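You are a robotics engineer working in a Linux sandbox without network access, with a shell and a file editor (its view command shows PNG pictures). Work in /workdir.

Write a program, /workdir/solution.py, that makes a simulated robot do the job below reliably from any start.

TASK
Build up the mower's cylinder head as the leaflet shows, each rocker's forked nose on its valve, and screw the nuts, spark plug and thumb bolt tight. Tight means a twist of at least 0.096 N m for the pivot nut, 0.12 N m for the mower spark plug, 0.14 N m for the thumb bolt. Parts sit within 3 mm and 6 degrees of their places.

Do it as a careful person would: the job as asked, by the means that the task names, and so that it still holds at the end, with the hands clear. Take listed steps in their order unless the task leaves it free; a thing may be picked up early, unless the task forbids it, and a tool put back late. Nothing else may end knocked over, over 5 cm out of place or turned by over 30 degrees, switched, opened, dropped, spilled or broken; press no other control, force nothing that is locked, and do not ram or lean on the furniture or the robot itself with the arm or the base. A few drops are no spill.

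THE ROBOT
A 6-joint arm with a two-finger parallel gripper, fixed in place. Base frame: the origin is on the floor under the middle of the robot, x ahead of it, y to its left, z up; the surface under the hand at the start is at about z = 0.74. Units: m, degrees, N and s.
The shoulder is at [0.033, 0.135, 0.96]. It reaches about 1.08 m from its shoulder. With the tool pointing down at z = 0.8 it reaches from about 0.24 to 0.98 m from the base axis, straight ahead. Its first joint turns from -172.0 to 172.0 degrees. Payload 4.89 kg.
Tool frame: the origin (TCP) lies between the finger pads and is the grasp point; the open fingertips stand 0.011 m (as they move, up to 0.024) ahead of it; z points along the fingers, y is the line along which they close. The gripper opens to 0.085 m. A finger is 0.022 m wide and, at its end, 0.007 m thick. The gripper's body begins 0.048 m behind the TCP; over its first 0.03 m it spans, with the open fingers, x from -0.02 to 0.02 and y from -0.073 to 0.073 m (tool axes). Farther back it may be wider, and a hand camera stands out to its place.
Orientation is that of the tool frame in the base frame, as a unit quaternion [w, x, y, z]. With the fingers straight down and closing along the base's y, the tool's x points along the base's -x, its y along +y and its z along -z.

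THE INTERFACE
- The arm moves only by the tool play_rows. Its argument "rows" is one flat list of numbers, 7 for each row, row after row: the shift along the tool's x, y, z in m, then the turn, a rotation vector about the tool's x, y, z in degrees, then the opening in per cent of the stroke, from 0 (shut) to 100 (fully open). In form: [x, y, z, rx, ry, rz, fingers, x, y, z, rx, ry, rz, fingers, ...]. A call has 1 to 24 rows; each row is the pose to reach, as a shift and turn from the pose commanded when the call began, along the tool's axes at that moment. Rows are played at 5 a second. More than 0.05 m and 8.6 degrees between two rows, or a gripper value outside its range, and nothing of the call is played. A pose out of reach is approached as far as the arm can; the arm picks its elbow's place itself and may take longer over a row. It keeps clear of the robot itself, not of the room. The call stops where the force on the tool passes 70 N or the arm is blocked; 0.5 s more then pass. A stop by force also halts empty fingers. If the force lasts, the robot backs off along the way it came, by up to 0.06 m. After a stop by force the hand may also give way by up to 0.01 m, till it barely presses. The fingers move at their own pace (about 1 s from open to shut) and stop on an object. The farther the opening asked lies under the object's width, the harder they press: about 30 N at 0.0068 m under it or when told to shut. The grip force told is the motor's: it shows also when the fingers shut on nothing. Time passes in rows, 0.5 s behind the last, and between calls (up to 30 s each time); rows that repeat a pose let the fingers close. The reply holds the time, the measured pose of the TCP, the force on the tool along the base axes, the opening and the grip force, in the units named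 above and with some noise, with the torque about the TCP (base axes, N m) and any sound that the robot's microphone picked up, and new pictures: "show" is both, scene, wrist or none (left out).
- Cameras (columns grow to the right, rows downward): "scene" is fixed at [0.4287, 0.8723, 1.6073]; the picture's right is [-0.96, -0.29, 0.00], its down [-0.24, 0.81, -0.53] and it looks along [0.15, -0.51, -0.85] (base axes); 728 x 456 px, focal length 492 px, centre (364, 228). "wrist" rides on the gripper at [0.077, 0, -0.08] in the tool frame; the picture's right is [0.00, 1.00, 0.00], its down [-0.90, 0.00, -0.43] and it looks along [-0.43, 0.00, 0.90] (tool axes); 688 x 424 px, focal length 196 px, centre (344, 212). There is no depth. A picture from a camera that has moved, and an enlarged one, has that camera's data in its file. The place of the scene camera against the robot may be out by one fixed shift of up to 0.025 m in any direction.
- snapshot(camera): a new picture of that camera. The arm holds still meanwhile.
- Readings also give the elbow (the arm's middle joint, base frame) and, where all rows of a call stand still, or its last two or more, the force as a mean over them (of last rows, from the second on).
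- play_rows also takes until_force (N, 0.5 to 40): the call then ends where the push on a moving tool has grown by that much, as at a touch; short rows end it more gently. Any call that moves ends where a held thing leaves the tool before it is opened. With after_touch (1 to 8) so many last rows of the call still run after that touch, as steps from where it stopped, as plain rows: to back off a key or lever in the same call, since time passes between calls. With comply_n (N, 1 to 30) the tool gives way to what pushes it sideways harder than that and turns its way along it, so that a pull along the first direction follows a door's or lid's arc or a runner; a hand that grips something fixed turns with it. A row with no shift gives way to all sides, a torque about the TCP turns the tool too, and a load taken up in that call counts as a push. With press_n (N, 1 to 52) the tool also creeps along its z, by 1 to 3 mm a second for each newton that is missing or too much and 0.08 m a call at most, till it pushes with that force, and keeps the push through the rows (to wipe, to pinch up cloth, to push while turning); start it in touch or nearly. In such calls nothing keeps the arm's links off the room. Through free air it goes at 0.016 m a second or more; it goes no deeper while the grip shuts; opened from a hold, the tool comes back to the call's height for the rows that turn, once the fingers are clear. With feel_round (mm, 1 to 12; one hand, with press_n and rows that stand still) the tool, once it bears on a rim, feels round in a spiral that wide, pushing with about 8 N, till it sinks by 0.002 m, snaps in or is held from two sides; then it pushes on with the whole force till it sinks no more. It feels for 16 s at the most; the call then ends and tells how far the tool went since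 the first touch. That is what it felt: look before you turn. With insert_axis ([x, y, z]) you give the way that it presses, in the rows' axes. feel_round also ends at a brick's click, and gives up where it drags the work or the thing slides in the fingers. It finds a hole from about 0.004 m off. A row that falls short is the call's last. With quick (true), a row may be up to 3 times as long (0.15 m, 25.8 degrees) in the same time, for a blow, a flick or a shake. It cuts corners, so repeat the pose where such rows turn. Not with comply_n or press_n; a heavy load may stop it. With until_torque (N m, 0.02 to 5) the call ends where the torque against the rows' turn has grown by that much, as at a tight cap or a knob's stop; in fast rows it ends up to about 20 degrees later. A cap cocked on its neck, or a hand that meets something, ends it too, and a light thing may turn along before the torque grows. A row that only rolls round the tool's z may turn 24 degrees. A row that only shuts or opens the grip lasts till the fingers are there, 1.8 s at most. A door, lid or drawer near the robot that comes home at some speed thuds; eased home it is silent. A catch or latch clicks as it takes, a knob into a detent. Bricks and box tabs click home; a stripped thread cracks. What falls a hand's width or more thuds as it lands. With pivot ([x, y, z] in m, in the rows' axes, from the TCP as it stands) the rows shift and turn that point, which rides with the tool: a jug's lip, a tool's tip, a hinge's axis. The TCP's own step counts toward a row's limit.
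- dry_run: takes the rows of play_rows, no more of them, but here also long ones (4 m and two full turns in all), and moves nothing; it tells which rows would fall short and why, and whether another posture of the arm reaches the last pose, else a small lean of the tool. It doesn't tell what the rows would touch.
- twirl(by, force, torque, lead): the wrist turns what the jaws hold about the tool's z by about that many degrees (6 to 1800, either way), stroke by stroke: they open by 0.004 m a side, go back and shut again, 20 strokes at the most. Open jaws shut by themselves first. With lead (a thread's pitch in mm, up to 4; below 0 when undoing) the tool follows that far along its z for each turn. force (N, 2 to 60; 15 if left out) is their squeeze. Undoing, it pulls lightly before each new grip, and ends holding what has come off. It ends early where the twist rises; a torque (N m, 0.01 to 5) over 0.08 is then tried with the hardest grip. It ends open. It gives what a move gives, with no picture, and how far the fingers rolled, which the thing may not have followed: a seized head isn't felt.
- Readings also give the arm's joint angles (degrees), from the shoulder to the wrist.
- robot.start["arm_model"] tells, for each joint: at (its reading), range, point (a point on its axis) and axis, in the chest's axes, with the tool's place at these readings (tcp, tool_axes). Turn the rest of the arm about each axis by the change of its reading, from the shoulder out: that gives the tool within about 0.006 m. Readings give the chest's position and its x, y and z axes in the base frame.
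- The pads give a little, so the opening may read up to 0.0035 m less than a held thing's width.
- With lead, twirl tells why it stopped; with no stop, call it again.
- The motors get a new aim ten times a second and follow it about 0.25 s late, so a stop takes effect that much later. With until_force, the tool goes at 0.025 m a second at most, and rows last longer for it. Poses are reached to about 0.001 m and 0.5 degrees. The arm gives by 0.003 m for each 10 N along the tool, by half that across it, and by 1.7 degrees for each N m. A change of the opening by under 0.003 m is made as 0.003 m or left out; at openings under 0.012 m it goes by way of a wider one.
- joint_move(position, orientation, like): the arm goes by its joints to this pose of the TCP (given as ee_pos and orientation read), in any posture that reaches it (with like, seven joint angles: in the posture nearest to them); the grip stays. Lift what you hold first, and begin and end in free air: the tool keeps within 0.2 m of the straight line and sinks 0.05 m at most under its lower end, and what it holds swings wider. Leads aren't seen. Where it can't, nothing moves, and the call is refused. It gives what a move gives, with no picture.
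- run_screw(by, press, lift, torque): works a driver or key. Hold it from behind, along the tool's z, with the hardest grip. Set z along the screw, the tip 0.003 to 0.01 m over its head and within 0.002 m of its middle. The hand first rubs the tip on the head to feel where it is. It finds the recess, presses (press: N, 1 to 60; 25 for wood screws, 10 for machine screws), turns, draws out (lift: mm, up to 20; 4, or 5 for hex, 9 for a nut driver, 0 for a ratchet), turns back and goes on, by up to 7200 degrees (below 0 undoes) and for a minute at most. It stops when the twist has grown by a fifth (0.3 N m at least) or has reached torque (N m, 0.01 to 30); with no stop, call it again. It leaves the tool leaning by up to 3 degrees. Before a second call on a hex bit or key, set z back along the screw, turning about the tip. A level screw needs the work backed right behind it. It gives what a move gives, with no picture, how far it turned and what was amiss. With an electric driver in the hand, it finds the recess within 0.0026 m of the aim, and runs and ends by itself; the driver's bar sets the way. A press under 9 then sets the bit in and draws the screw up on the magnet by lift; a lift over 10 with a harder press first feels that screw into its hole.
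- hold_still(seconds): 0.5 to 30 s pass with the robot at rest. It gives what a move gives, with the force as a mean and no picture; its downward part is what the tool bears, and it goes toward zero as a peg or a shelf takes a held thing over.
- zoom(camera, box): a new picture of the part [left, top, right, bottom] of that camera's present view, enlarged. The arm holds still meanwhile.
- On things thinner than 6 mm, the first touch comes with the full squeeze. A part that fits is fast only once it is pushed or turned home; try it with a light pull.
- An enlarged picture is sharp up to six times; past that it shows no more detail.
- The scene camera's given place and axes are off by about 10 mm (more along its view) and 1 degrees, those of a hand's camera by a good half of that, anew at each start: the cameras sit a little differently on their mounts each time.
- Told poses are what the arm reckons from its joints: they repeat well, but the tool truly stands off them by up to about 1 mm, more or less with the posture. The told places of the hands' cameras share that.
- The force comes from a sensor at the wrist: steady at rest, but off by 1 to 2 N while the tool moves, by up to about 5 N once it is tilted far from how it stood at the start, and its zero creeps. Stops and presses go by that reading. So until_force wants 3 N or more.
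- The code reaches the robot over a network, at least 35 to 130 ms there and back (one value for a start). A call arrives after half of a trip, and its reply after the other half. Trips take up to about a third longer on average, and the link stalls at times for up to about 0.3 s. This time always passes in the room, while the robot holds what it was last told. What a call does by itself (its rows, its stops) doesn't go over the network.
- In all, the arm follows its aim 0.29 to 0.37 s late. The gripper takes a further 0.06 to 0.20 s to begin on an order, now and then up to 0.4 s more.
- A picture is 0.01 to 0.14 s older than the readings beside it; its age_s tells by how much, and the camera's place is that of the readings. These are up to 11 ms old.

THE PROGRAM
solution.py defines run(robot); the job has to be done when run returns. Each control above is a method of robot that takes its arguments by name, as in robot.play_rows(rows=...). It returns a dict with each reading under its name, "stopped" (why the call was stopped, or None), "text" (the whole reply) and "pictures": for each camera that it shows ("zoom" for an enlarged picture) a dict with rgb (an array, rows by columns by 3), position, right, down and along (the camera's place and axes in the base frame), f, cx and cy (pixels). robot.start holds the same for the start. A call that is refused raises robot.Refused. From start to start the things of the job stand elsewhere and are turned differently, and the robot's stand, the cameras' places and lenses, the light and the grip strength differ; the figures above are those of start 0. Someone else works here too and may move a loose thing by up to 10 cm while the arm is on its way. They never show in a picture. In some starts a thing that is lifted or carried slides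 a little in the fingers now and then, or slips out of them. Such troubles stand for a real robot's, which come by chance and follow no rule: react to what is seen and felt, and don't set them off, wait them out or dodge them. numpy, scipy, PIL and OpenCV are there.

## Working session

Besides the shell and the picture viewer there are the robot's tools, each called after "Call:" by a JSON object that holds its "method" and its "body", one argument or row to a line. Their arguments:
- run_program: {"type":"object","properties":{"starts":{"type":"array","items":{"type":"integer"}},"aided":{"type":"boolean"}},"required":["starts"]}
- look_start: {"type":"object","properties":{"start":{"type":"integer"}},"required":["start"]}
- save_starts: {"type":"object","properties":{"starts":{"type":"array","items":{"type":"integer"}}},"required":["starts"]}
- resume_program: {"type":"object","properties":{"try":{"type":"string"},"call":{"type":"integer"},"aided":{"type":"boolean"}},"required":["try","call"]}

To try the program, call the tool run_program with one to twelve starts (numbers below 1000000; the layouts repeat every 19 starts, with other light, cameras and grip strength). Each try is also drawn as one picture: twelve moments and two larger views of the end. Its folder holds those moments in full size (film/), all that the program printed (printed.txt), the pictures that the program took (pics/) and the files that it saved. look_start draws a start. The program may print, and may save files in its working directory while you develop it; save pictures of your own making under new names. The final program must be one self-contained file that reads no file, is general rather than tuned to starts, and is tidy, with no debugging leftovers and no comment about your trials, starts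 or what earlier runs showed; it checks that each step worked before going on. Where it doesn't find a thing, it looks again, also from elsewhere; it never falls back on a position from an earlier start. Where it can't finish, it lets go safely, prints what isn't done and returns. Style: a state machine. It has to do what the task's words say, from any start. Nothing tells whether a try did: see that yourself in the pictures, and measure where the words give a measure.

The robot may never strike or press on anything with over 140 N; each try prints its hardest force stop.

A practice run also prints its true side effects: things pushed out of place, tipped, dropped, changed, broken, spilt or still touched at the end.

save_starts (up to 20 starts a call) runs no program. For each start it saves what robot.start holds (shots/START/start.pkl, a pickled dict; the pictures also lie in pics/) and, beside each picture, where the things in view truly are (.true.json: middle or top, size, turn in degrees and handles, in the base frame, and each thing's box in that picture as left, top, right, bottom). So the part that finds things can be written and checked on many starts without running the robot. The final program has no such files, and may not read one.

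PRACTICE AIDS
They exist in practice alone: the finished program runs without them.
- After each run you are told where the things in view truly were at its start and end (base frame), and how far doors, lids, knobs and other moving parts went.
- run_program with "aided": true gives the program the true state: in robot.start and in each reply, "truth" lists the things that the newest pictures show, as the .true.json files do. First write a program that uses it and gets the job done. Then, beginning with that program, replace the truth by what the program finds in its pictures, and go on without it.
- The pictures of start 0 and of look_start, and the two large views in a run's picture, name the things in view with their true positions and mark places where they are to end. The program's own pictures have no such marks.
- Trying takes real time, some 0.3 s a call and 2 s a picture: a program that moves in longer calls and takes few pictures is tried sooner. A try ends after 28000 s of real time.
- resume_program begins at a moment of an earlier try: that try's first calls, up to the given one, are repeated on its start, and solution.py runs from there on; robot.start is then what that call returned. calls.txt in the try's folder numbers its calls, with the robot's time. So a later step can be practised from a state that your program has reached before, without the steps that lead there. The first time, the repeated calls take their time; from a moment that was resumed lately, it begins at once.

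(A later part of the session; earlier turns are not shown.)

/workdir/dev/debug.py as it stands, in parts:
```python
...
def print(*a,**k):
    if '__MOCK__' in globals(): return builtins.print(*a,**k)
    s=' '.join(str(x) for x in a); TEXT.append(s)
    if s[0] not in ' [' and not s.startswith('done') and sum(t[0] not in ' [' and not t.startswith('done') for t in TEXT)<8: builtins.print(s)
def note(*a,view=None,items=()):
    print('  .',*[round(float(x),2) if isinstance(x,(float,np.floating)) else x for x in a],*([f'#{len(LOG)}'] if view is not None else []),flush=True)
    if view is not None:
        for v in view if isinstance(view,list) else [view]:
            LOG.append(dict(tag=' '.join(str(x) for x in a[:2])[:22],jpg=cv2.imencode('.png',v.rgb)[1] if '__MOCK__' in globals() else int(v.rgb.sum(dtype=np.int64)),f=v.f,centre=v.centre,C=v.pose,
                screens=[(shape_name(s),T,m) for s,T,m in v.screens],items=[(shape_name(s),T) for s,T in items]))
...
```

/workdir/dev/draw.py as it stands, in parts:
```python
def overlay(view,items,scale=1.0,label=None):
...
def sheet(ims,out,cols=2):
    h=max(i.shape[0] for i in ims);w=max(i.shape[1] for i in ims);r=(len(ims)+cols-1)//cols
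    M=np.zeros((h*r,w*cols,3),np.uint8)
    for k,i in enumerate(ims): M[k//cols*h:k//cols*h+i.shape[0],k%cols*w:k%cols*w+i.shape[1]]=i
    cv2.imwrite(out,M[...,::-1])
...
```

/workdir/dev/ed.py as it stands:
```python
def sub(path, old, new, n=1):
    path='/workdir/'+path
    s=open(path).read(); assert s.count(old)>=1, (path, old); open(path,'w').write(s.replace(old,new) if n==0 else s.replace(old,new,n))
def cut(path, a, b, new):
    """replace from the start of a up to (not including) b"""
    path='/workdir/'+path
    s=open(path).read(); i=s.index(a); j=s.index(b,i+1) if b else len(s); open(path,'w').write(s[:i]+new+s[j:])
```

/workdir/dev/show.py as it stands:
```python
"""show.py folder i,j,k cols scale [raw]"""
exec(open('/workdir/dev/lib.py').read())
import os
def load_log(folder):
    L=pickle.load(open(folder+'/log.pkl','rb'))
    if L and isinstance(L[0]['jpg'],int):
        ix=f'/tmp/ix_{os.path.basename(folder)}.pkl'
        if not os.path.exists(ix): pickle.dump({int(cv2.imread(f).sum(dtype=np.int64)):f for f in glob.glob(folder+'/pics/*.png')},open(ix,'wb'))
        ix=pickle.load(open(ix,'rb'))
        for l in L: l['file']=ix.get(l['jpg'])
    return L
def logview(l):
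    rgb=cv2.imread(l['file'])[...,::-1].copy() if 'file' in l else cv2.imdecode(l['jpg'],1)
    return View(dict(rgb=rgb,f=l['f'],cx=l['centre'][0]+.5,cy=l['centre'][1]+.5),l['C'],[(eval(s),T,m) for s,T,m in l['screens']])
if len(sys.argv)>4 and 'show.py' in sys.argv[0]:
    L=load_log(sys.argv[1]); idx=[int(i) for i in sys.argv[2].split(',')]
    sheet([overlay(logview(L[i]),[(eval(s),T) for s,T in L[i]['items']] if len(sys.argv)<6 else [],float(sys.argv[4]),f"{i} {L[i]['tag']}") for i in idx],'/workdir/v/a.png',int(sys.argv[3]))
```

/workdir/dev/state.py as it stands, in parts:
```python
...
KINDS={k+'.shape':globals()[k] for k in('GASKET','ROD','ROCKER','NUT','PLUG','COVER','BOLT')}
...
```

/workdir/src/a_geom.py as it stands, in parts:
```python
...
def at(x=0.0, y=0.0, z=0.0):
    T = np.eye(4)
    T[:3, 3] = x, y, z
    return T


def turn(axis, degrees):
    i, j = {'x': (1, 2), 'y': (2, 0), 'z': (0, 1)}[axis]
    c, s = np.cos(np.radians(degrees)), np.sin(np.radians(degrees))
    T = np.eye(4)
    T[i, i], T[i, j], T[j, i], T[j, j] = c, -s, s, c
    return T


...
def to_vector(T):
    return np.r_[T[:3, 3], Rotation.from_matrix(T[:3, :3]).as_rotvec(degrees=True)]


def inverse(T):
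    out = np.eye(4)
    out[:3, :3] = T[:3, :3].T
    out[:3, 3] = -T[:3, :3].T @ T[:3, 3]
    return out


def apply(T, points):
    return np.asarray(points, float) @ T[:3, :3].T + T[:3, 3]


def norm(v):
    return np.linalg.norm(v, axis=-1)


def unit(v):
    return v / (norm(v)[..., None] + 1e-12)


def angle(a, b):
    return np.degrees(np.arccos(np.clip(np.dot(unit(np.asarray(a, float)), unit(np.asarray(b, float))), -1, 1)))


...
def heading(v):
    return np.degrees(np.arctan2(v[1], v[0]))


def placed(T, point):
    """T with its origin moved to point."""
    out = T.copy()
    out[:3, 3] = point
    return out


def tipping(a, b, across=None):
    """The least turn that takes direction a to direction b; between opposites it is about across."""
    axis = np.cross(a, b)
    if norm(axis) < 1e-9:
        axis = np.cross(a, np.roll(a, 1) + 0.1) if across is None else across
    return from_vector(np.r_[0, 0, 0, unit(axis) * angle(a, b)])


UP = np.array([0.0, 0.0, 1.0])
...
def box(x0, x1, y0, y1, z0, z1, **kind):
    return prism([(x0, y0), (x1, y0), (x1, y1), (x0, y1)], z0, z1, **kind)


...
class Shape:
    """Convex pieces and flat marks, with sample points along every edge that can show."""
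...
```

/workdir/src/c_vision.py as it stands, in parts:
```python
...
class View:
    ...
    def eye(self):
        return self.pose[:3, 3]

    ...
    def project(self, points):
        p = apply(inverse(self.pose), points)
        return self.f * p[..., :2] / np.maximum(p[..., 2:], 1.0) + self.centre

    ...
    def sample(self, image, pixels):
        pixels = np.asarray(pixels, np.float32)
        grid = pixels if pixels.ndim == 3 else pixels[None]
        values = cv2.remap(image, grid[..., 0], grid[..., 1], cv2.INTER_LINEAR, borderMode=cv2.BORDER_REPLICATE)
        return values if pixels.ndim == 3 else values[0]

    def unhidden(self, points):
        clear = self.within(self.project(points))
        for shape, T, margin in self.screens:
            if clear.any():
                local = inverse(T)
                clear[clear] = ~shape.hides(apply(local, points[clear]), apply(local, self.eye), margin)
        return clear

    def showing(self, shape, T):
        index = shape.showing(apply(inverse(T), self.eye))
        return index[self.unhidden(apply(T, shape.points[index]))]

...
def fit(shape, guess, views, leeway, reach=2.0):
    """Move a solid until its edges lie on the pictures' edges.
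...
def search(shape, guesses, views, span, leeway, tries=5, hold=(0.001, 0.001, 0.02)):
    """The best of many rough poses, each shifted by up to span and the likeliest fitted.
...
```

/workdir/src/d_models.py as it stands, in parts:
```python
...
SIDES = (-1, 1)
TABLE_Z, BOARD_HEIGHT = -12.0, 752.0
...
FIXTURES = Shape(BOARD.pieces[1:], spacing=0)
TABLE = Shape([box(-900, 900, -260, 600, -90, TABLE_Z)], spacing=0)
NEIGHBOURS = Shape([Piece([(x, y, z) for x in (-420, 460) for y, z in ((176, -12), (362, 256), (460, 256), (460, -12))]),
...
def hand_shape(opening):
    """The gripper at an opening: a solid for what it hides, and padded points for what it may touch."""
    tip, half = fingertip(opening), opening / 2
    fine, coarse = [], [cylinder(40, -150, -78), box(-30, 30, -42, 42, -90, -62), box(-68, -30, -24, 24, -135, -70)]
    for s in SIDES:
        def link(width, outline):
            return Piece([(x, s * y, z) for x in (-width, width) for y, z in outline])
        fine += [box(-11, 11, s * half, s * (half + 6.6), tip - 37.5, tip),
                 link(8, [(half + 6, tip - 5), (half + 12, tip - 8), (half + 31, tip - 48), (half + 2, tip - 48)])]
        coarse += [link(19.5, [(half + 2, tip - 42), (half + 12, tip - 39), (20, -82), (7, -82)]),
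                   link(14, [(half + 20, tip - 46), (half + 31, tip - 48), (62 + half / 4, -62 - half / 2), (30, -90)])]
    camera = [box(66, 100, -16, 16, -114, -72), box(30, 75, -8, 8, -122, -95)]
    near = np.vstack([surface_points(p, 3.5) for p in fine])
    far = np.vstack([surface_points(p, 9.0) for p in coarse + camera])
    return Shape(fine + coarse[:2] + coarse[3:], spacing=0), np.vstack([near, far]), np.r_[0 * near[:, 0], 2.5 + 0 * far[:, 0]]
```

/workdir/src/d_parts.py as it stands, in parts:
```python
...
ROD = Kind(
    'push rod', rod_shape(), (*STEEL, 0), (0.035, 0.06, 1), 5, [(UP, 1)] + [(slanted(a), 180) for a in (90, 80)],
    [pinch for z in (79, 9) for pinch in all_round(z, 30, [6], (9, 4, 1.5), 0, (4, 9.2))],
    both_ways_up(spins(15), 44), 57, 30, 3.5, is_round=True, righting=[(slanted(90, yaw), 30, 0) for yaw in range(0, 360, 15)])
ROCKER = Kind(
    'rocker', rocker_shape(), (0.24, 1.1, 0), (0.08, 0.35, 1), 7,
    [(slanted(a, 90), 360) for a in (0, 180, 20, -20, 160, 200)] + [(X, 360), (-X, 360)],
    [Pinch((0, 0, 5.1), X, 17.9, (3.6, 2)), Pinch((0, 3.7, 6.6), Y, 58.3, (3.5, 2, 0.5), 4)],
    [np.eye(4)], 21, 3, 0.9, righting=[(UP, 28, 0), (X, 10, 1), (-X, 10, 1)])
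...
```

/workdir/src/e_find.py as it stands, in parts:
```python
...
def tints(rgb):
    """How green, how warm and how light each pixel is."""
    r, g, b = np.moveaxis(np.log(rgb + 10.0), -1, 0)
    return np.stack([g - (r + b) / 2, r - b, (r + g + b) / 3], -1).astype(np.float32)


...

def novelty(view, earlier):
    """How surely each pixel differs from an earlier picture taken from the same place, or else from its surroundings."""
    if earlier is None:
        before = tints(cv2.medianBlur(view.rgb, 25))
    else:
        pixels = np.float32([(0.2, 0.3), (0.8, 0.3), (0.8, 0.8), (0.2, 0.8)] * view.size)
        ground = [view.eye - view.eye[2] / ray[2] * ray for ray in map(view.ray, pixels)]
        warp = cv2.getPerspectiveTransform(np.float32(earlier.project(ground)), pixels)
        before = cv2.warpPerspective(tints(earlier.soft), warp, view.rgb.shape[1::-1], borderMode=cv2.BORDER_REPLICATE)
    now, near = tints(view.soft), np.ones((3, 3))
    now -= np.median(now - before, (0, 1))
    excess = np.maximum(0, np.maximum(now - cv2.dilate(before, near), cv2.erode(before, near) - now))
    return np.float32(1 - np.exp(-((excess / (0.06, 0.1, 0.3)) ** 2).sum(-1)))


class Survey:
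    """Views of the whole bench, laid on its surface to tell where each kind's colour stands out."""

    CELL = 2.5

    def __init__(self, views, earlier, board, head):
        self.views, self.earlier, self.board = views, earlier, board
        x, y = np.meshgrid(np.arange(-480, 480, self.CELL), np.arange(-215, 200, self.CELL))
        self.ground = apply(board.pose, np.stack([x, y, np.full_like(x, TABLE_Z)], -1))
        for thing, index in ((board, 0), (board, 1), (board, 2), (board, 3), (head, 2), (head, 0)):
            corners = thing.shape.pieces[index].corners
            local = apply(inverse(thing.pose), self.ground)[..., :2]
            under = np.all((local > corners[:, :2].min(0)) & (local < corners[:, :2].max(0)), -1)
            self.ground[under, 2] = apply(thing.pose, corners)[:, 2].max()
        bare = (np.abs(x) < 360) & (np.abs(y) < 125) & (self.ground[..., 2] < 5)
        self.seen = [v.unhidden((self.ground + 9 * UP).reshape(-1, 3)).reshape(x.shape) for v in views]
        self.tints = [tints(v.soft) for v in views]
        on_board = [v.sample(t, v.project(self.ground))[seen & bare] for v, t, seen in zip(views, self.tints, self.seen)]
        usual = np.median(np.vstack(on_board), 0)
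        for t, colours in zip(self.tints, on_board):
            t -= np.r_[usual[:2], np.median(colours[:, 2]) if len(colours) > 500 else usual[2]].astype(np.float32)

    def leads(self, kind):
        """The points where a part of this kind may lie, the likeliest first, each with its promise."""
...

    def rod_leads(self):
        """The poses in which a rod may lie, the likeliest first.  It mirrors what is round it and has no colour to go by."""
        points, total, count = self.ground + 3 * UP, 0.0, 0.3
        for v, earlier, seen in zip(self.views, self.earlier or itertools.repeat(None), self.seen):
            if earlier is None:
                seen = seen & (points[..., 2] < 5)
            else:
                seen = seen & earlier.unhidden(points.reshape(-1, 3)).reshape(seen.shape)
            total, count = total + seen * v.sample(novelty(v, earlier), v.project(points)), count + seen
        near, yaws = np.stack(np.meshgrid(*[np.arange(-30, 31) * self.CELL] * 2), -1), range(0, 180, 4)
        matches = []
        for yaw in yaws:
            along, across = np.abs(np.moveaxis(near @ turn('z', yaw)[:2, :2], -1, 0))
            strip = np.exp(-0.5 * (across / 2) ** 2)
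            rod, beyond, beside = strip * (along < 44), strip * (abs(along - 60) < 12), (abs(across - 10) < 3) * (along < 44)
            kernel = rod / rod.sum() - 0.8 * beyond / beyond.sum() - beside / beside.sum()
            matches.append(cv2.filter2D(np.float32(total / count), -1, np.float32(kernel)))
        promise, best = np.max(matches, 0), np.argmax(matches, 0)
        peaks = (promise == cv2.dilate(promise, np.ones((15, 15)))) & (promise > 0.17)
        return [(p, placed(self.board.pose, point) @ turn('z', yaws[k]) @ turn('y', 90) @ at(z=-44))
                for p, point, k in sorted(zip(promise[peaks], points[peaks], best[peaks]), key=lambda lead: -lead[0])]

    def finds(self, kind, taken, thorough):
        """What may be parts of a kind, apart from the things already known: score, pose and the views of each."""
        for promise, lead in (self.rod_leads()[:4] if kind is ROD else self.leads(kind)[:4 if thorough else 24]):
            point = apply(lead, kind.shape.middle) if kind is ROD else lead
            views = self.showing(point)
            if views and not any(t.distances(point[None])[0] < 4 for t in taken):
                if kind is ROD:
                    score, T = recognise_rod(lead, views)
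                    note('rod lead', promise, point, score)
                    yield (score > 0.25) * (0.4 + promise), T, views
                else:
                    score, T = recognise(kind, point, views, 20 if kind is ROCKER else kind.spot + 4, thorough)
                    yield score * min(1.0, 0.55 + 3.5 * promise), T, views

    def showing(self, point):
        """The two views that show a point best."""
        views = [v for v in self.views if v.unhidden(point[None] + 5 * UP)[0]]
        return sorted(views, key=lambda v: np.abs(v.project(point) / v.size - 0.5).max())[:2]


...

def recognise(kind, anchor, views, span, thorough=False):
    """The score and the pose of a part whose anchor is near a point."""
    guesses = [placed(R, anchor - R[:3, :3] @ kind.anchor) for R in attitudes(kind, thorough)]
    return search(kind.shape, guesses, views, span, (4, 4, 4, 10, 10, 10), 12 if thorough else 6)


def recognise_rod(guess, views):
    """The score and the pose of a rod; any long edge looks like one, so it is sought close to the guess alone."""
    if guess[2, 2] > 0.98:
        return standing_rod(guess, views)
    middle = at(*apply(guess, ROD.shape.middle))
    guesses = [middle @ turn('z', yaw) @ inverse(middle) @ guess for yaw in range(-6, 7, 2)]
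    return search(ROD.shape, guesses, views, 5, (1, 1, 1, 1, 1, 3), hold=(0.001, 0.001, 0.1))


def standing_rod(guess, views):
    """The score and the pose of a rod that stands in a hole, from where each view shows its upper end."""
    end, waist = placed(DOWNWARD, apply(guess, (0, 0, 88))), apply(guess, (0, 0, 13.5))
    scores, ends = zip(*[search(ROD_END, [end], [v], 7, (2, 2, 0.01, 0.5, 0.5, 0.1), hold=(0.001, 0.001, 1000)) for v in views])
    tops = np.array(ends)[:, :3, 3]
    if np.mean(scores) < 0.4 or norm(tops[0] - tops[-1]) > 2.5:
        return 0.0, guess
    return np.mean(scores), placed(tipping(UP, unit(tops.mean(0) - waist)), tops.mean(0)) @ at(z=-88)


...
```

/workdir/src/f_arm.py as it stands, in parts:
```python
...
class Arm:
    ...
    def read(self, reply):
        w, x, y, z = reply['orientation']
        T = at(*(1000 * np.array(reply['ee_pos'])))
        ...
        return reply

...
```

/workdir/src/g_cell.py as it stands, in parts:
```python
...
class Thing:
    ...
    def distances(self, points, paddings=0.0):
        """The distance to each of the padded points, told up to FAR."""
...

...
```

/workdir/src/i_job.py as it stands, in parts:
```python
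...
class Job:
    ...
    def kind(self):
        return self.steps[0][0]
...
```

View /workdir/v/a.png

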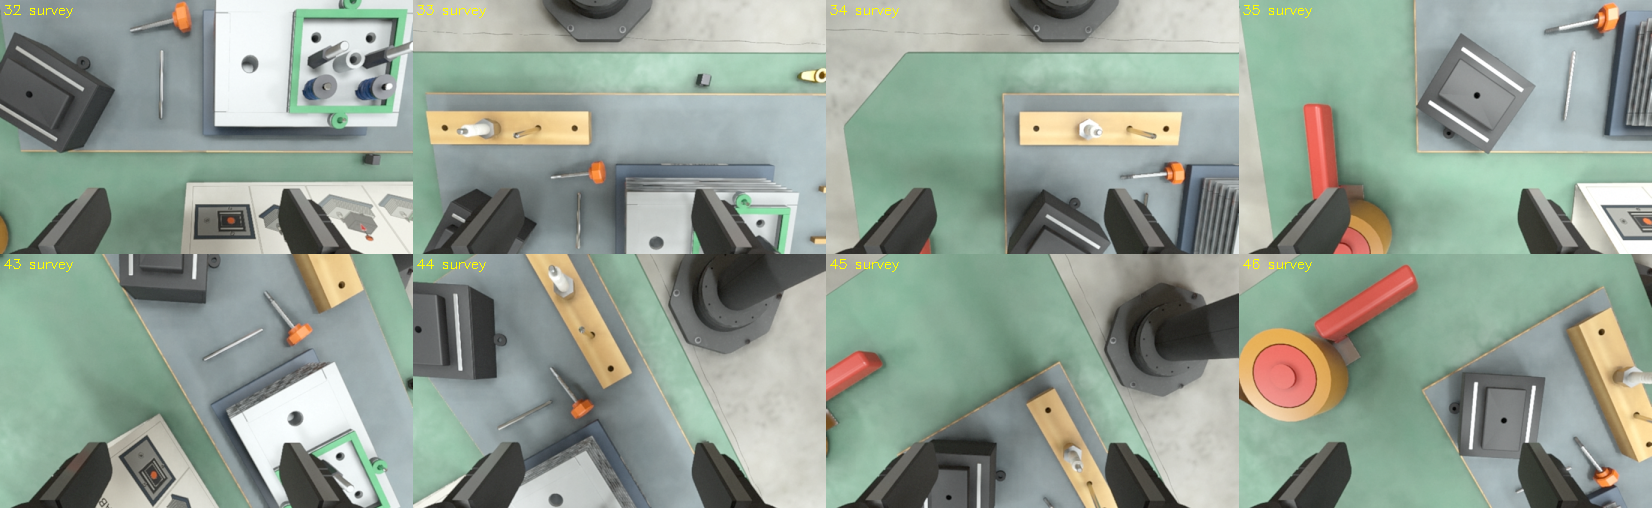

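```bash
cd /workdir && cat > /tmp/e.py <<'EOF'
exec(open('/workdir/dev/ed.py').read())
sub('src/c_vision.py','''    def showing(self, shape, T):
        index = shape.showing''','''    def outlined(self, things):
        """The pixels on and about some things."""
        mask = np.zeros(self.rgb.shape[:2], np.uint8)
        for thing in things:
            for piece in thing.shape.pieces:
                cv2.fillConvexPoly(mask, cv2.convexHull(np.int32(self.project(apply(thing.pose, piece.corners)))), 1)
        return cv2.dilate(mask, np.ones((15, 15)))

    def showing(self, shape, T):
        index = shape.showing''')
cut('src/e_find.py','def novelty(','class Survey:','')
sub('src/e_find.py','''    def __init__(self, views, earlier, board, head):
        self.views, self.earlier, self.board = views, earlier, board
''','''    def __init__(self, views, board, head):
        self.views = views
''')
cut('src/e_find.py','    def rod_leads(self):','    def showing(self, point):','''    def finds(self, kind, taken, thorough):
        """What may be parts of a kind, apart from the things already known: score, pose and the views of each."""
        for promise, point in self.leads(kind)[:4 if thorough else 24]:
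            views = self.showing(point)
            if views and not any(t.distances(point[None])[0] < 4 for t in taken):
                score, T = recognise(kind, point, views, 20 if kind is ROCKER else kind.spot + 4, thorough)
                yield score * min(1.0, 0.55 + 3.5 * promise), T, views

''')
cut('src/e_find.py','def recognise_rod(','def standing_rod(','''# ---------------------------------------------------------------- rods, which mirror what is round them and have no colour to go by

def novelty(view, earlier):
    """How surely each pixel differs from an earlier picture taken from the same place, or else from its surroundings."""
    if earlier is None:
        before = tints(cv2.medianBlur(view.rgb, 25))
    else:
        pixels = np.float32([(0.2, 0.3), (0.8, 0.3), (0.8, 0.8), (0.2, 0.8)] * view.size)
        ground = [view.eye - view.eye[2] / ray[2] * ray for ray in map(view.ray, pixels)]
        warp = cv2.getPerspectiveTransform(np.float32(earlier.project(ground)), pixels)
        before = cv2.warpPerspective(tints(earlier.soft), warp, view.rgb.shape[1::-1], borderMode=cv2.BORDER_REPLICATE)
    now, near = tints(view.soft), np.ones((3, 3))
    now -= np.median(now - before, (0, 1))
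    excess = np.maximum(0, np.maximum(now - cv2.dilate(before, near), cv2.erode(before, near) - now))
    return np.float32(1 - np.exp(-((excess / (0.05, 0.08, 0.2)) ** 2).sum(-1)))


def stroke(direction, start, end):
    """A filter that takes the mean along a line, between two distances from its middle."""
    ends = [np.int32(np.round(32 + distance * np.array([np.cos(direction), np.sin(direction)]))).tolist() for distance in (start, end)]
    line = cv2.line(np.zeros((65, 65), np.float32), *ends, 1)
    return line / line.sum()


def room_at(points, solids):
    return np.min([thing.distances(points.reshape(-1, 3)) for thing in solids], 0).reshape(points.shape[:-1])


class RodSearch:
    """Thin things that are new in the views of the bench, away from the known things."""

    def __init__(self, views, earlier, known, solids):
        self.views, self.solids = views, solids
        self.open = [np.float32(1 - view.outlined(known)) for view in views]
        wide = cv2.getStructuringElement(cv2.MORPH_ELLIPSE, (19, 19))
        self.changes = [mask * cv2.blur(cv2.morphologyEx(novelty(view, before), cv2.MORPH_TOPHAT, wide), (3, 3))
                        for view, before, mask in zip(views, earlier, self.open)]

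    def streaks(self):
        """The short lines in the views, the clearest first: strength, view, and the rays through two of their points."""
        directions, found = np.radians(np.arange(0, 180, 3)), []
        for view, change in zip(self.views, self.changes):
            small = cv2.resize(change, None, fx=0.5, fy=0.5, interpolation=cv2.INTER_AREA)
            matches = [cv2.filter2D(small, -1, stroke(a, -19, 19) - 0.5 * cv2.GaussianBlur(stroke(a, -19, 19), (0, 0), 5)) for a in directions]
            best, strength = np.argmax(matches, 0), np.max(matches, 0)
            for row, column in np.argwhere((strength == cv2.dilate(strength, np.ones((41, 41)))) & (strength > 0.1)):
                pixel, a = 2.0 * np.array([column, row]) + 0.5, directions[best[row, column]]
                found.append((strength[row, column], view, view.ray(pixel), view.ray(pixel + (np.cos(a), np.sin(a)))))
        return sorted(found, key=lambda streak: -streak[0])

    def in_line_with(self, eye, ray, next_ray):
        """Of the rods that would show as a streak and that rest on something, the one that the views agree on best."""
        along = unit(next_ray - ray)
        u, w = np.meshgrid(np.arange(-100, 100, 2.0), np.arange(-60, 220, 2.0))
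        plane = eye + u[..., None] * along + ((TABLE_Z - eye[2]) / ray[2] - w[..., None]) * ray
        total, count = 0.0, 0.4
        for view, change, mask in zip(self.views, self.changes, self.open):
            seen = view.unhidden(plane.reshape(-1, 3)).reshape(u.shape) * view.sample(mask, view.project(plane))
            total, count = total + seen * view.sample(change, view.project(plane)), count + seen
        gain, room, best = np.float32(total / count), np.float32(room_at(plane, self.solids)), (0.0, None)
        for a in np.radians(np.arange(-81, 82, 3)):
            gaps = np.array([cv2.erode(room, np.uint8(stroke(a, 0, 21 * s) > 0)) for s in SIDES])
            match = cv2.filter2D(gain, -1, stroke(a, -22, 22) - 0.35 * (stroke(a, 24, 32) + stroke(a, -32, -24)))
            match *= (gaps.min(0) > 0) & (gaps.max(0) < 5.5) & (abs(u) < 40)
            if match.max() > best[0]:
                middle = plane.reshape(-1, 3)[match.argmax()]
                best = match.max(), placed(tipping(UP, np.cos(a) * along - np.sin(a) * ray), middle) @ at(z=-44)
        return best

    def finds(self):
        """What may be lying rods: the score and the pose of each."""
        for strength, view, ray, next_ray in self.streaks()[:8]:
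            promise, T = self.in_line_with(view.eye, ray, next_ray)
            note('rod lead', strength, promise, T is not None and apply(T, ROD.shape.middle), T is not None and T[:3, 2])
            if promise > 0.15:
                yield 0.3 + promise / 2, rested_rod(T, self.solids)


def rested_rod(T, solids):
    """A rod's pose, lowered and tipped until the solids bear it."""
    middle, yaw = apply(T, ROD.shape.middle), turn('z', heading(T[:3, 2]))
    turns = [yaw @ turn('y', tilt) for tilt in round(angle(T[:3, 2], UP)) + np.arange(-12, 13)]
    undersides = np.array([apply(R, np.linspace((3, 0, -42), (3, 0, 42), 43)) for R in turns]) + middle
    lifts = np.zeros(len(turns))
    for step in 8 / 2.0 ** np.arange(8):
        lifts += np.where(room_at(undersides + lifts[:, None, None] * UP, solids).min(1) > 0, -step, step)
    return placed(turns[lifts.argmin()], middle + lifts.min() * UP) @ at(z=-44)


def lying_rod(guess, views, solids):
    """The score and the pose of a lying rod; any long edge looks like one, so it is sought close to the guess alone."""
    middle = at(*apply(guess, ROD.shape.middle))
    guesses = [middle @ turn('z', yaw) @ inverse(middle) @ rested_rod(guess, solids) for yaw in range(-8, 9, 2)]
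    leeway = (1, 1, 0.1, 0.1, 0.1, 3)
    T = search(ROD.shape, guesses, views, 8, leeway, hold=(0.001, 0.001, 1000))[1]
    return fit(ROD.shape, rested_rod(T, solids), views, leeway, 1.0)


''')
EOF
python3 /tmp/e.py; sed -i 's/^def recognise(kind, anchor/def recognise(kind, anchor/' src/e_find.py
cat > dev/t_rod3.py <<'EOF'
exec(open('/workdir/dev/state.py').read())
ims=[]
def groups(L):
    idx=[i for i,l in enumerate(L) if l['tag'].startswith('survey')]
    return [idx[k:k+8] for k in range(0,len(idx),8)]
def things(l): return [Thing(eval(s),T,KINDS.get(s)) for s,T,_ in l['screens'][1:]]
for a in sys.argv[1:]:
    run,ks=a.split(':'); L=load_log('/workdir/runs/'+run); G=groups(L)
    first=[logview(L[i]) for i in G[0]]; then=things(L[G[0][-1]+1])[2:]+things(L[G[0][0]])[2:]
    for k in map(int,ks.split(',')):
        vs=[logview(L[i]) for i in G[k]]; same=norm(vs[0].eye-first[0].eye)<5
        now=things(L[G[k][-1]+1]); now=[t for t in now if t.kind is not ROD or t.pose[2,2]>.9]+things(L[G[k][0]])[2:]
        solids=now+[Thing(TABLE,now[0].pose)]
        known=now[2:]+(then if same else [now[1],Thing(FIXTURES,now[0].pose)])
        t=time.time(); print(run,k,'same' if same else 'other',G[k][0])
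        S=RodSearch(vs,first if same else [None]*8,known,solids); F=sorted(S.finds(),key=lambda f:-f[0]); print(' ->',[(round(s,2),apply(T,ROD.shape.middle).round(1),T[:3,2].round(2)) for s,T in F[:3]],round(time.time()-t,1))
        if F:
            for v in sorted(vs,key=lambda v:np.abs(v.project(apply(F[0][1],ROD.shape.middle))/v.size-.5).max())[:2]:
                c=v.project(apply(F[0][1],ROD.shape.middle))*1.5; im=np.pad(overlay(v,[(ROD.shape,F[0][1])],1.5),((300,300),(300,300),(0,0))); x,y=(c+300).astype(int); ims.append(im[y-110:y+110,x-110:x+110])
sheet(ims,'/workdir/v/a.png',8)
EOF
python3 dev/t_rod3.py 013_start66:1,2,3 013_start58:1,2,3 2>&1 | cut -c1-220
```

```text
013_start66 1 same 36
  . rod lead 0.74 0.0 [-525.91  103.49  -10.51] [-0.61  0.79 -0.04]
  . rod lead 0.62 0.05 [-24.09  45.46  97.55] [-0.51  0.76  0.41]
  . rod lead 0.62 0.0 [473.89 260.93  -6.49] [0.02 0.99 0.15]
  . rod lead 0.61 0.03 [-79.53   8.25  61.56] [-0.07  0.96  0.27]
  . rod lead 0.59 0.0 False False
  . rod lead 0.58 0.0 [518.9   48.25  -6.56] [0.61 0.79 0.08]
  . rod lead 0.55 0.0 [-276.83  255.42   -7.37] [-0.59  0.8   0.06]
  . rod lead 0.54 0.22 [-163.63  142.33    5.13] [-0.99 -0.04  0.11]
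 -> [(np.float32(0.41), array([-163.6,  142.3,    3.1]), array([-1.  , -0.04,  0.  ]))] 3.9
013_start66 2 other 63
  . rod lead 0.86 0.48 [197.87 144.28   2.68] [-1.   -0.02 -0.06]
  . rod lead 0.86 0.56 [228.83 143.34   5.42] [-0.99 -0.01 -0.12]
  . rod lead 0.86 0.5 [-211.52  143.31    5.38] [-0.99 -0.01 -0.12]
  . rod lead 0.84 0.52 [333.63 143.54   3.96] [-0.99 -0.02 -0.1 ]
  . rod lead 0.84 0.5 [ 253.63 -121.76    4.55] [-1.    0.02 -0.07]
  . rod lead 0.84 0.45 [ 176.15 -123.4     3.83] [-0.99  0.02 -0.1 ]
  . rod lead 0.84 0.57 [   7.37 -123.87    4.89] [-0.99  0.02 -0.11]
  . rod lead 0.83 0.6 [378.25 -50.79   5.06] [-0.05  0.99 -0.1 ]
 -> [(np.float32(0.6), array([378.3, -50.8,  -9. ]), array([-0.05,  1.  ,  0.  ])), (np.float32(0.58), array([   7.4, -123.9,    3.1]), array([-1.  ,  0.02,  0.  ])), (np.float32(0.58), array([228.8, 143.3,   3. ]), arra
013_start66 3 same 80
  . rod lead 0.76 0.06 [109.15  16.33  76.12] [-0.    0.98  0.19]
  . rod lead 0.63 0.01 [492.65 225.7   -7.42] [0.72 0.69 0.04]
  . rod lead 0.58 0.21 [-165.55  142.32    5.16] [-0.99 -0.05  0.12]
  . rod lead 0.57 0.0 [298.52 244.79  -8.75] [ 0.66  0.75 -0.06]
  . rod lead 0.52 0.0 False False
  . rod lead 0.52 0.0 [ -4.79 267.1   -7.88] [0.11 0.99 0.07]
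  . rod lead 0.52 0.41 [-223.37 -122.9     3.86] [-1.    0.01  0.07]
  . rod lead 0.51 0.4 [-213.59 -122.48    4.89] [-1.    0.01  0.08]
 -> [(np.float32(0.51), array([-223.4, -122.9,    3. ]), array([-1.  ,  0.01,  0.  ])), (np.float32(0.5), array([-213.6, -122.5,    3.1]), array([-1.  ,  0.01,  0.  ])), (np.float32(0.4), array([-165.6,  142.3,    3.1]),
013_start58 1 same 28
  . rod lead 0.74 0.65 [145.16  66.55   2.69] [ 0.1   0.99 -0.04]
  . rod lead 0.73 0.0 [-587.57  311.76   -6.78] [-0.63  0.78 -0.04]
  . rod lead 0.72 0.75 [144.19  65.63   4.07] [ 0.06  1.   -0.01]
  . rod lead 0.72 0.75 [142.69  65.49   2.98] [ 0.04  1.   -0.05]
  . rod lead 0.7 0.73 [143.9   66.11   1.94] [0.03 1.   0.01]
  . rod lead 0.7 0.24 [-218.26  148.15    4.62] [-0.99 -0.05  0.11]
  . rod lead 0.56 0.04 [76.74 27.25 42.23] [-0.01  0.98  0.18]
  . rod lead 0.55 0.18 [ 65.12 -11.67  44.08] [-0.89  0.13 -0.43]
 -> [(np.float32(0.68), array([142.7,  65.5,   3. ]), array([0.04, 1.  , 0.  ])), (np.float32(0.67), array([144.2,  65.6,   3. ]), array([0.06, 1.  , 0.  ])), (np.float32(0.67), array([143.9,  66.1,   3. ]), array([0.03,
013_start58 2 other 39
  . rod lead 0.87 0.56 [ 195.24 -115.12    4.88] [-0.99  0.01 -0.11]
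  . rod lead 0.86 0.52 [ -11.52 -114.02    4.48] [-1.    0.03  0.09]
  . rod lead 0.85 0.49 [168.37 152.55   2.87] [-1.   -0.03 -0.06]
  . rod lead 0.85 0.4 [-265.37 -113.43    4.6 ] [-0.99  0.04  0.13]
  . rod lead 0.85 0.52 [ -18.33 -113.55    4.94] [-0.99  0.03  0.1 ]
  . rod lead 0.84 0.51 [ 229.27 -114.12    2.81] [-1.    0.03  0.05]
  . rod lead 0.84 0.71 [-392.38  114.12    4.79] [0.06 0.99 0.11]
  . rod lead 0.84 0.53 [212.09 149.53  25.94] [-0.82  0.06 -0.56]
 -> [(np.float32(0.66), array([-392.4,  114.1,    3. ]), array([0.06, 1.  , 0.  ])), (np.float32(0.58), array([ 195.2, -115.1,    2.9]), array([-1.  ,  0.01,  0.  ])), (np.float32(0.56), array([212.1, 149.5,  18.5]), arr
013_start58 3 same 66
  . rod lead 0.83 0.62 [-64.15 116.9   26.75] [-0.95 -0.02  0.3 ]
  . rod lead 0.8 0.45 [-343.14  156.22   -5.04] [-1.   -0.02  0.09]
  . rod lead 0.79 0.48 [-245.77   19.86   10.26] [-1.   -0.   -0.03]
  . rod lead 0.78 0.6 [-344.05 -113.18    3.74] [-1.    0.    0.07]
  . rod lead 0.78 0.61 [-340.26 -112.21    5.56] [-0.99  0.    0.11]
  . rod lead 0.77 0.0 [-595.19  320.93   -6.71] [-0.63  0.78 -0.04]
  . rod lead 0.77 0.71 [ -8.   115.47  50.31] [-0.59 -0.05  0.81]
  . rod lead 0.75 0.4 [-161.01 -113.95    2.87] [-1.   -0.01 -0.07]
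 -> [(np.float32(0.65), array([ -8. , 115.5,  47.4]), array([-0.63, -0.06,  0.78])), (np.float32(0.61), array([-64.1, 116.9,  19.4]), array([-1.  , -0.02,  0.09])), (np.float32(0.6), array([-340.3, -112.2,    3. ]), arra
```

View /workdir/v/a.png

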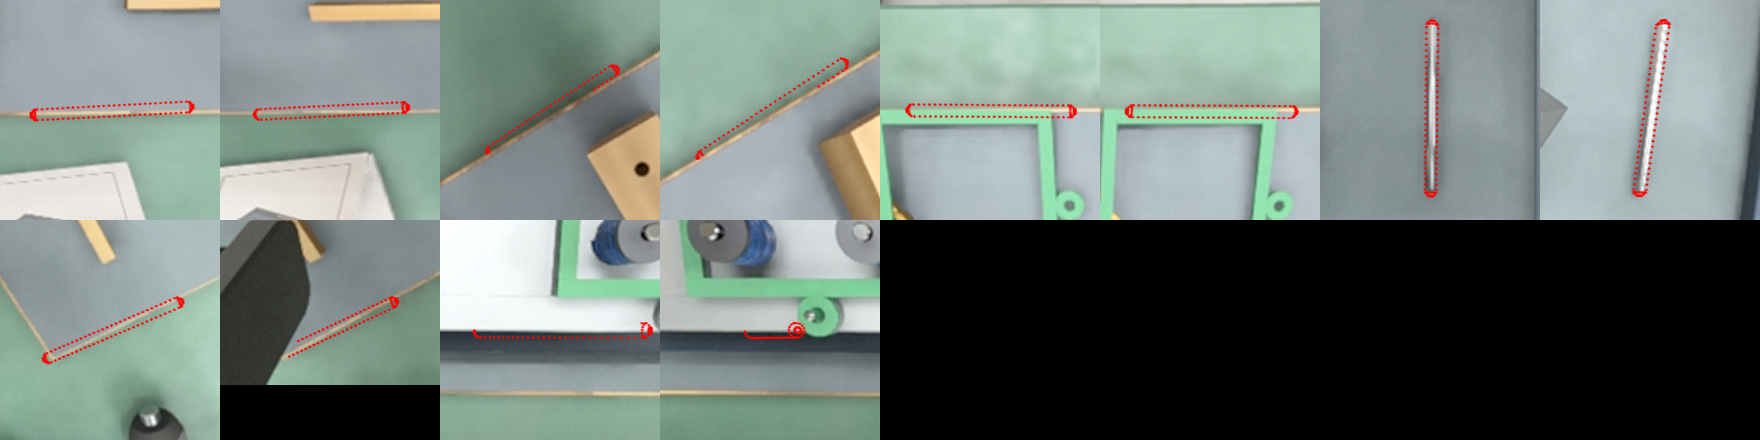

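```bash
cd /workdir && cat > /tmp/t.py <<'EOF'
sys_argv=__import__('sys').argv; a0=sys_argv[1:]; del sys_argv[1:]
exec(open('/workdir/dev/t_rod3.py').read().split('for a in sys.argv')[0])
for run,k,js in (('013_start66',1,(0,3,5,6)),('013_start58',3,(0,3,4,7))):
    L=load_log('/workdir/runs/'+run); G=groups(L)
    first=[logview(L[i]) for i in G[0]]; then=things(L[G[0][-1]+1])[2:]+things(L[G[0][0]])[2:]
    vs=[logview(L[i]) for i in G[k]]; now=things(L[G[k][0]])[2:]
    print([(to_vector(inverse(a.pose)@b.pose).round(2),round(a.f-b.f,2)) for a,b in zip(vs,first)][:4])
    for j in js:
        n=novelty(vs[j],first[j]); m=vs[j].outlined(then+now)
        ims.append(cv2.resize(np.dstack([255*n,255*n*(1-m),vs[j].rgb[...,1]*.6]).astype(np.uint8),None,fx=.6,fy=.6,interpolation=cv2.INTER_AREA))
sheet(ims,'/workdir/v/a.png',4)
EOF
python3 /tmp/t.py
```

```text
[(array([-0.43, -0.03, -1.56,  0.02,  0.06, -0.29]), -2.1), (array([-0.02, -0.57, -1.34,  0.06,  0.21, -0.27]), -1.3), (array([-0.71, -0.05, -0.32,  0.1 ,  0.19, -0.26]), -0.5), (array([-0.92, -0.44, -0.9 ,  0.06,  0.2 , -0.26]), -0.9)]
[(array([-0.94,  0.41,  0.14, -0.17,  0.2 ,  0.46]), 0.4), (array([-0.11,  1.84, -0.63,  0.24, -0.1 , -0.02]), -0.7), (array([-0.41,  1.09, -0.91,  0.19,  0.16,  0.12]), -1.3), (array([-0.31,  1.13, -0.08,  0.23,  0.16,  0.12]), -0.1)]
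```

View /workdir/v/a.png

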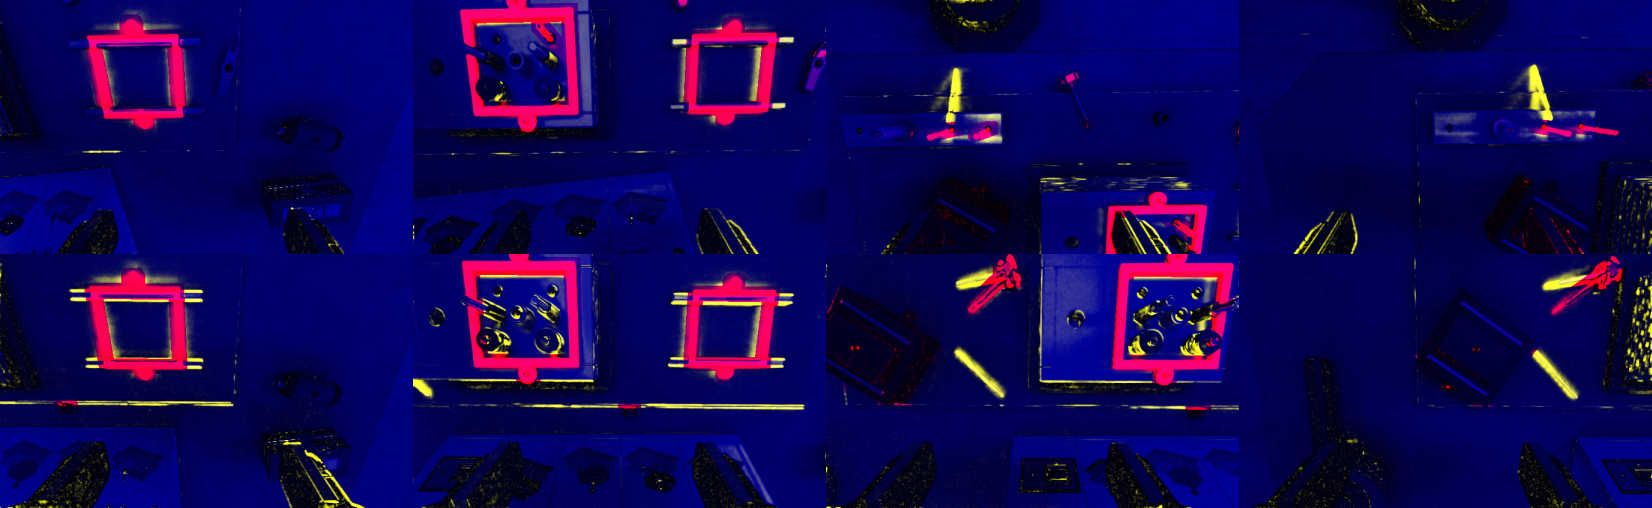

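```bash
cd /workdir && cat > /tmp/e.py <<'EOF'
exec(open('/workdir/dev/ed.py').read())
sub('src/e_find.py',"now, near = tints(view.soft), np.ones((3, 3))","now, near = tints(view.soft), np.ones((5, 5))")
sub('src/e_find.py',"(0.05, 0.08, 0.2)) ** 2","(0.06, 0.1, 0.3)) ** 2")
cut('src/e_find.py','class RodSearch:','    def in_line_with','''class RodSearch:
    """Thin things that are new in the views of the bench, away from the known things."""

    def __init__(self, views, earlier, board, known, solids):
        self.views, self.board, self.solids = views, board, solids
        self.open = [np.float32(1 - view.outlined(known + [Thing(FINGERS, view.screens[0][1])])) for view in views]
        self.changes = [mask * cv2.blur(novelty(view, before), (5, 5)) for view, before, mask in zip(views, earlier, self.open)]

    def streaks(self):
        """The short lines in the views, the clearest first: strength, eye, and the rays through two of their points."""
        directions, found = np.radians(np.arange(0, 180, 3)), []
        lines = [stroke(a, -19, 19) - 0.8 * cv2.GaussianBlur(stroke(a, -19, 19), (0, 0), 6) for a in directions]
        for view, change in zip(self.views, self.changes):
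            small = cv2.resize(change, None, fx=0.5, fy=0.5, interpolation=cv2.INTER_AREA)
            matches = [cv2.filter2D(small, -1, line) for line in lines]
            best, strength = np.argmax(matches, 0), np.max(matches, 0)
            for row, column in np.argwhere((strength == cv2.dilate(strength, np.ones((41, 41)))) & (strength > 0.08)):
                pixel, a = 2.0 * np.array([column, row]) + 0.5, directions[best[row, column]]
                ray = view.ray(pixel)
                x, y, _ = apply(inverse(self.board.pose), view.eye - view.eye[2] / ray[2] * ray)
                if abs(x) < 480 and -215 < y < 180:
                    found.append((strength[row, column], view.eye, ray, view.ray(pixel + (np.cos(a), np.sin(a)))))
        return sorted(found, key=lambda streak: -streak[0])

''')
sub('src/e_find.py','''        for strength, view, ray, next_ray in self.streaks()[:8]:
            promise, T = self.in_line_with(view.eye, ray, next_ray)''','''        for strength, eye, ray, next_ray in self.streaks()[:10]:
            promise, T = self.in_line_with(eye, ray, next_ray)''')
sub('src/d_models.py','TABLE = Shape(','''BOARD_EDGES = Shape([box(-371, 371, s * 133, s * 136, -4, 0) for s in SIDES]
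                    + [box(s * 368, s * 371, -136, 136, -4, 0) for s in SIDES], spacing=0)
TABLE = Shape(''')
sub('src/d_models.py','''np.r_[0 * near[:, 0], 2.5 + 0 * far[:, 0]]
''','''np.r_[0 * near[:, 0], 2.5 + 0 * far[:, 0]]


FINGERS = Shape(hand_shape(85)[0].pieces[:4], spacing=0)
''')
sub('dev/t_rod3.py','Thing(FIXTURES,now[0].pose)]','Thing(FIXTURES,now[0].pose),Thing(BOARD_EDGES,now[0].pose)]')
sub('dev/t_rod3.py','[None]*8,known','[None]*8,now[0],known')
sub('dev/t_rod3.py','[(round(s,2),apply(T,ROD.shape.middle).round(1),T[:3,2].round(2)) for s,T in F[:3]]','[(round(float(s),2),apply(T,ROD.shape.middle).round().tolist(),round(float(angle(T[:3,2],UP)))) for s,T in F[:5]]')
sub('dev/t_rod3.py','ims=[]\n','ims=[]\nif "-v" in sys.argv: sys.argv.remove("-v")\nelse: note=lambda *a,**k:0\n')
EOF
python3 /tmp/e.py; python3 dev/t_rod3.py 013_start66:1,2,3 013_start58:1,2,3,4 012_start39:1,2 2>&1 | cut -c1-220
```

```text
013_start66 1 same 36
 -> [(0.68, [217.0, -123.0, 16.0], 53), (0.67, [216.0, -124.0, 15.0], 54), (0.41, [-12.0, 10.0, 82.0], 90), (0.41, [-14.0, 16.0, 101.0], 63), (0.4, [-186.0, 35.0, 9.0], 97)] 4.1
013_start66 2 other 63
 -> [(0.69, [-211.0, -24.0, 3.0], 90), (0.69, [-213.0, -25.0, 3.0], 90), (0.68, [-209.0, -24.0, 3.0], 90), (0.68, [-210.0, -25.0, 3.0], 90), (0.67, [-250.0, -67.0, 3.0], 90)] 3.7
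013_start66 3 same 80
 -> [(0.73, [-210.0, -24.0, 3.0], 90), (0.72, [-211.0, -23.0, 3.0], 90), (0.71, [-209.0, -23.0, 3.0], 90), (0.71, [-210.0, -25.0, 3.0], 90), (0.68, [217.0, -125.0, 15.0], 54)] 3.9
013_start58 1 same 28
 -> [(0.68, [143.0, 65.0, 3.0], 90), (0.67, [143.0, 65.0, 3.0], 90), (0.66, [144.0, 67.0, 3.0], 90), (0.42, [-47.0, 20.0, 81.0], 90), (0.4, [-218.0, 46.0, 8.0], 97)] 4.1
013_start58 2 other 39
 -> [(0.64, [144.0, 64.0, 3.0], 90), (0.64, [144.0, 65.0, 3.0], 90), (0.57, [142.0, 63.0, 3.0], 90), (0.55, [456.0, 150.0, -9.0], 90), (0.49, [339.0, -193.0, -9.0], 90)] 3.6
013_start58 3 same 66
 -> [(0.66, [154.0, 109.0, 3.0], 90), (0.66, [155.0, 109.0, 3.0], 90), (0.58, [153.0, 108.0, 3.0], 90), (0.51, [-48.0, 19.0, 81.0], 90), (0.49, [-282.0, 20.0, 3.0], 90)] 4.2
013_start58 4 other 83
 -> [(0.62, [153.0, 107.0, 3.0], 90), (0.61, [155.0, 106.0, 3.0], 90), (0.6, [152.0, 108.0, 3.0], 90), (0.59, [460.0, 135.0, -9.0], 90), (0.5, [237.0, -179.0, -9.0], 90)] 4.1
012_start39 1 same 46
 -> [(0.7, [135.0, 74.0, 3.0], 90), (0.7, [134.0, 73.0, 3.0], 90), (0.7, [135.0, 74.0, 3.0], 90), (0.45, [-32.0, 2.0, 83.0], 88), (0.43, [-36.0, 1.0, 82.0], 90)] 5.7
012_start39 2 same 111
 -> [(0.47, [-35.0, 10.0, 105.0], 55), (0.43, [-63.0, 70.0, 117.0], 42), (0.43, [-50.0, 14.0, 116.0], 32), (0.43, [-47.0, 55.0, 105.0], 56), (0.42, [-300.0, 42.0, 10.0], 81)] 5.1
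```

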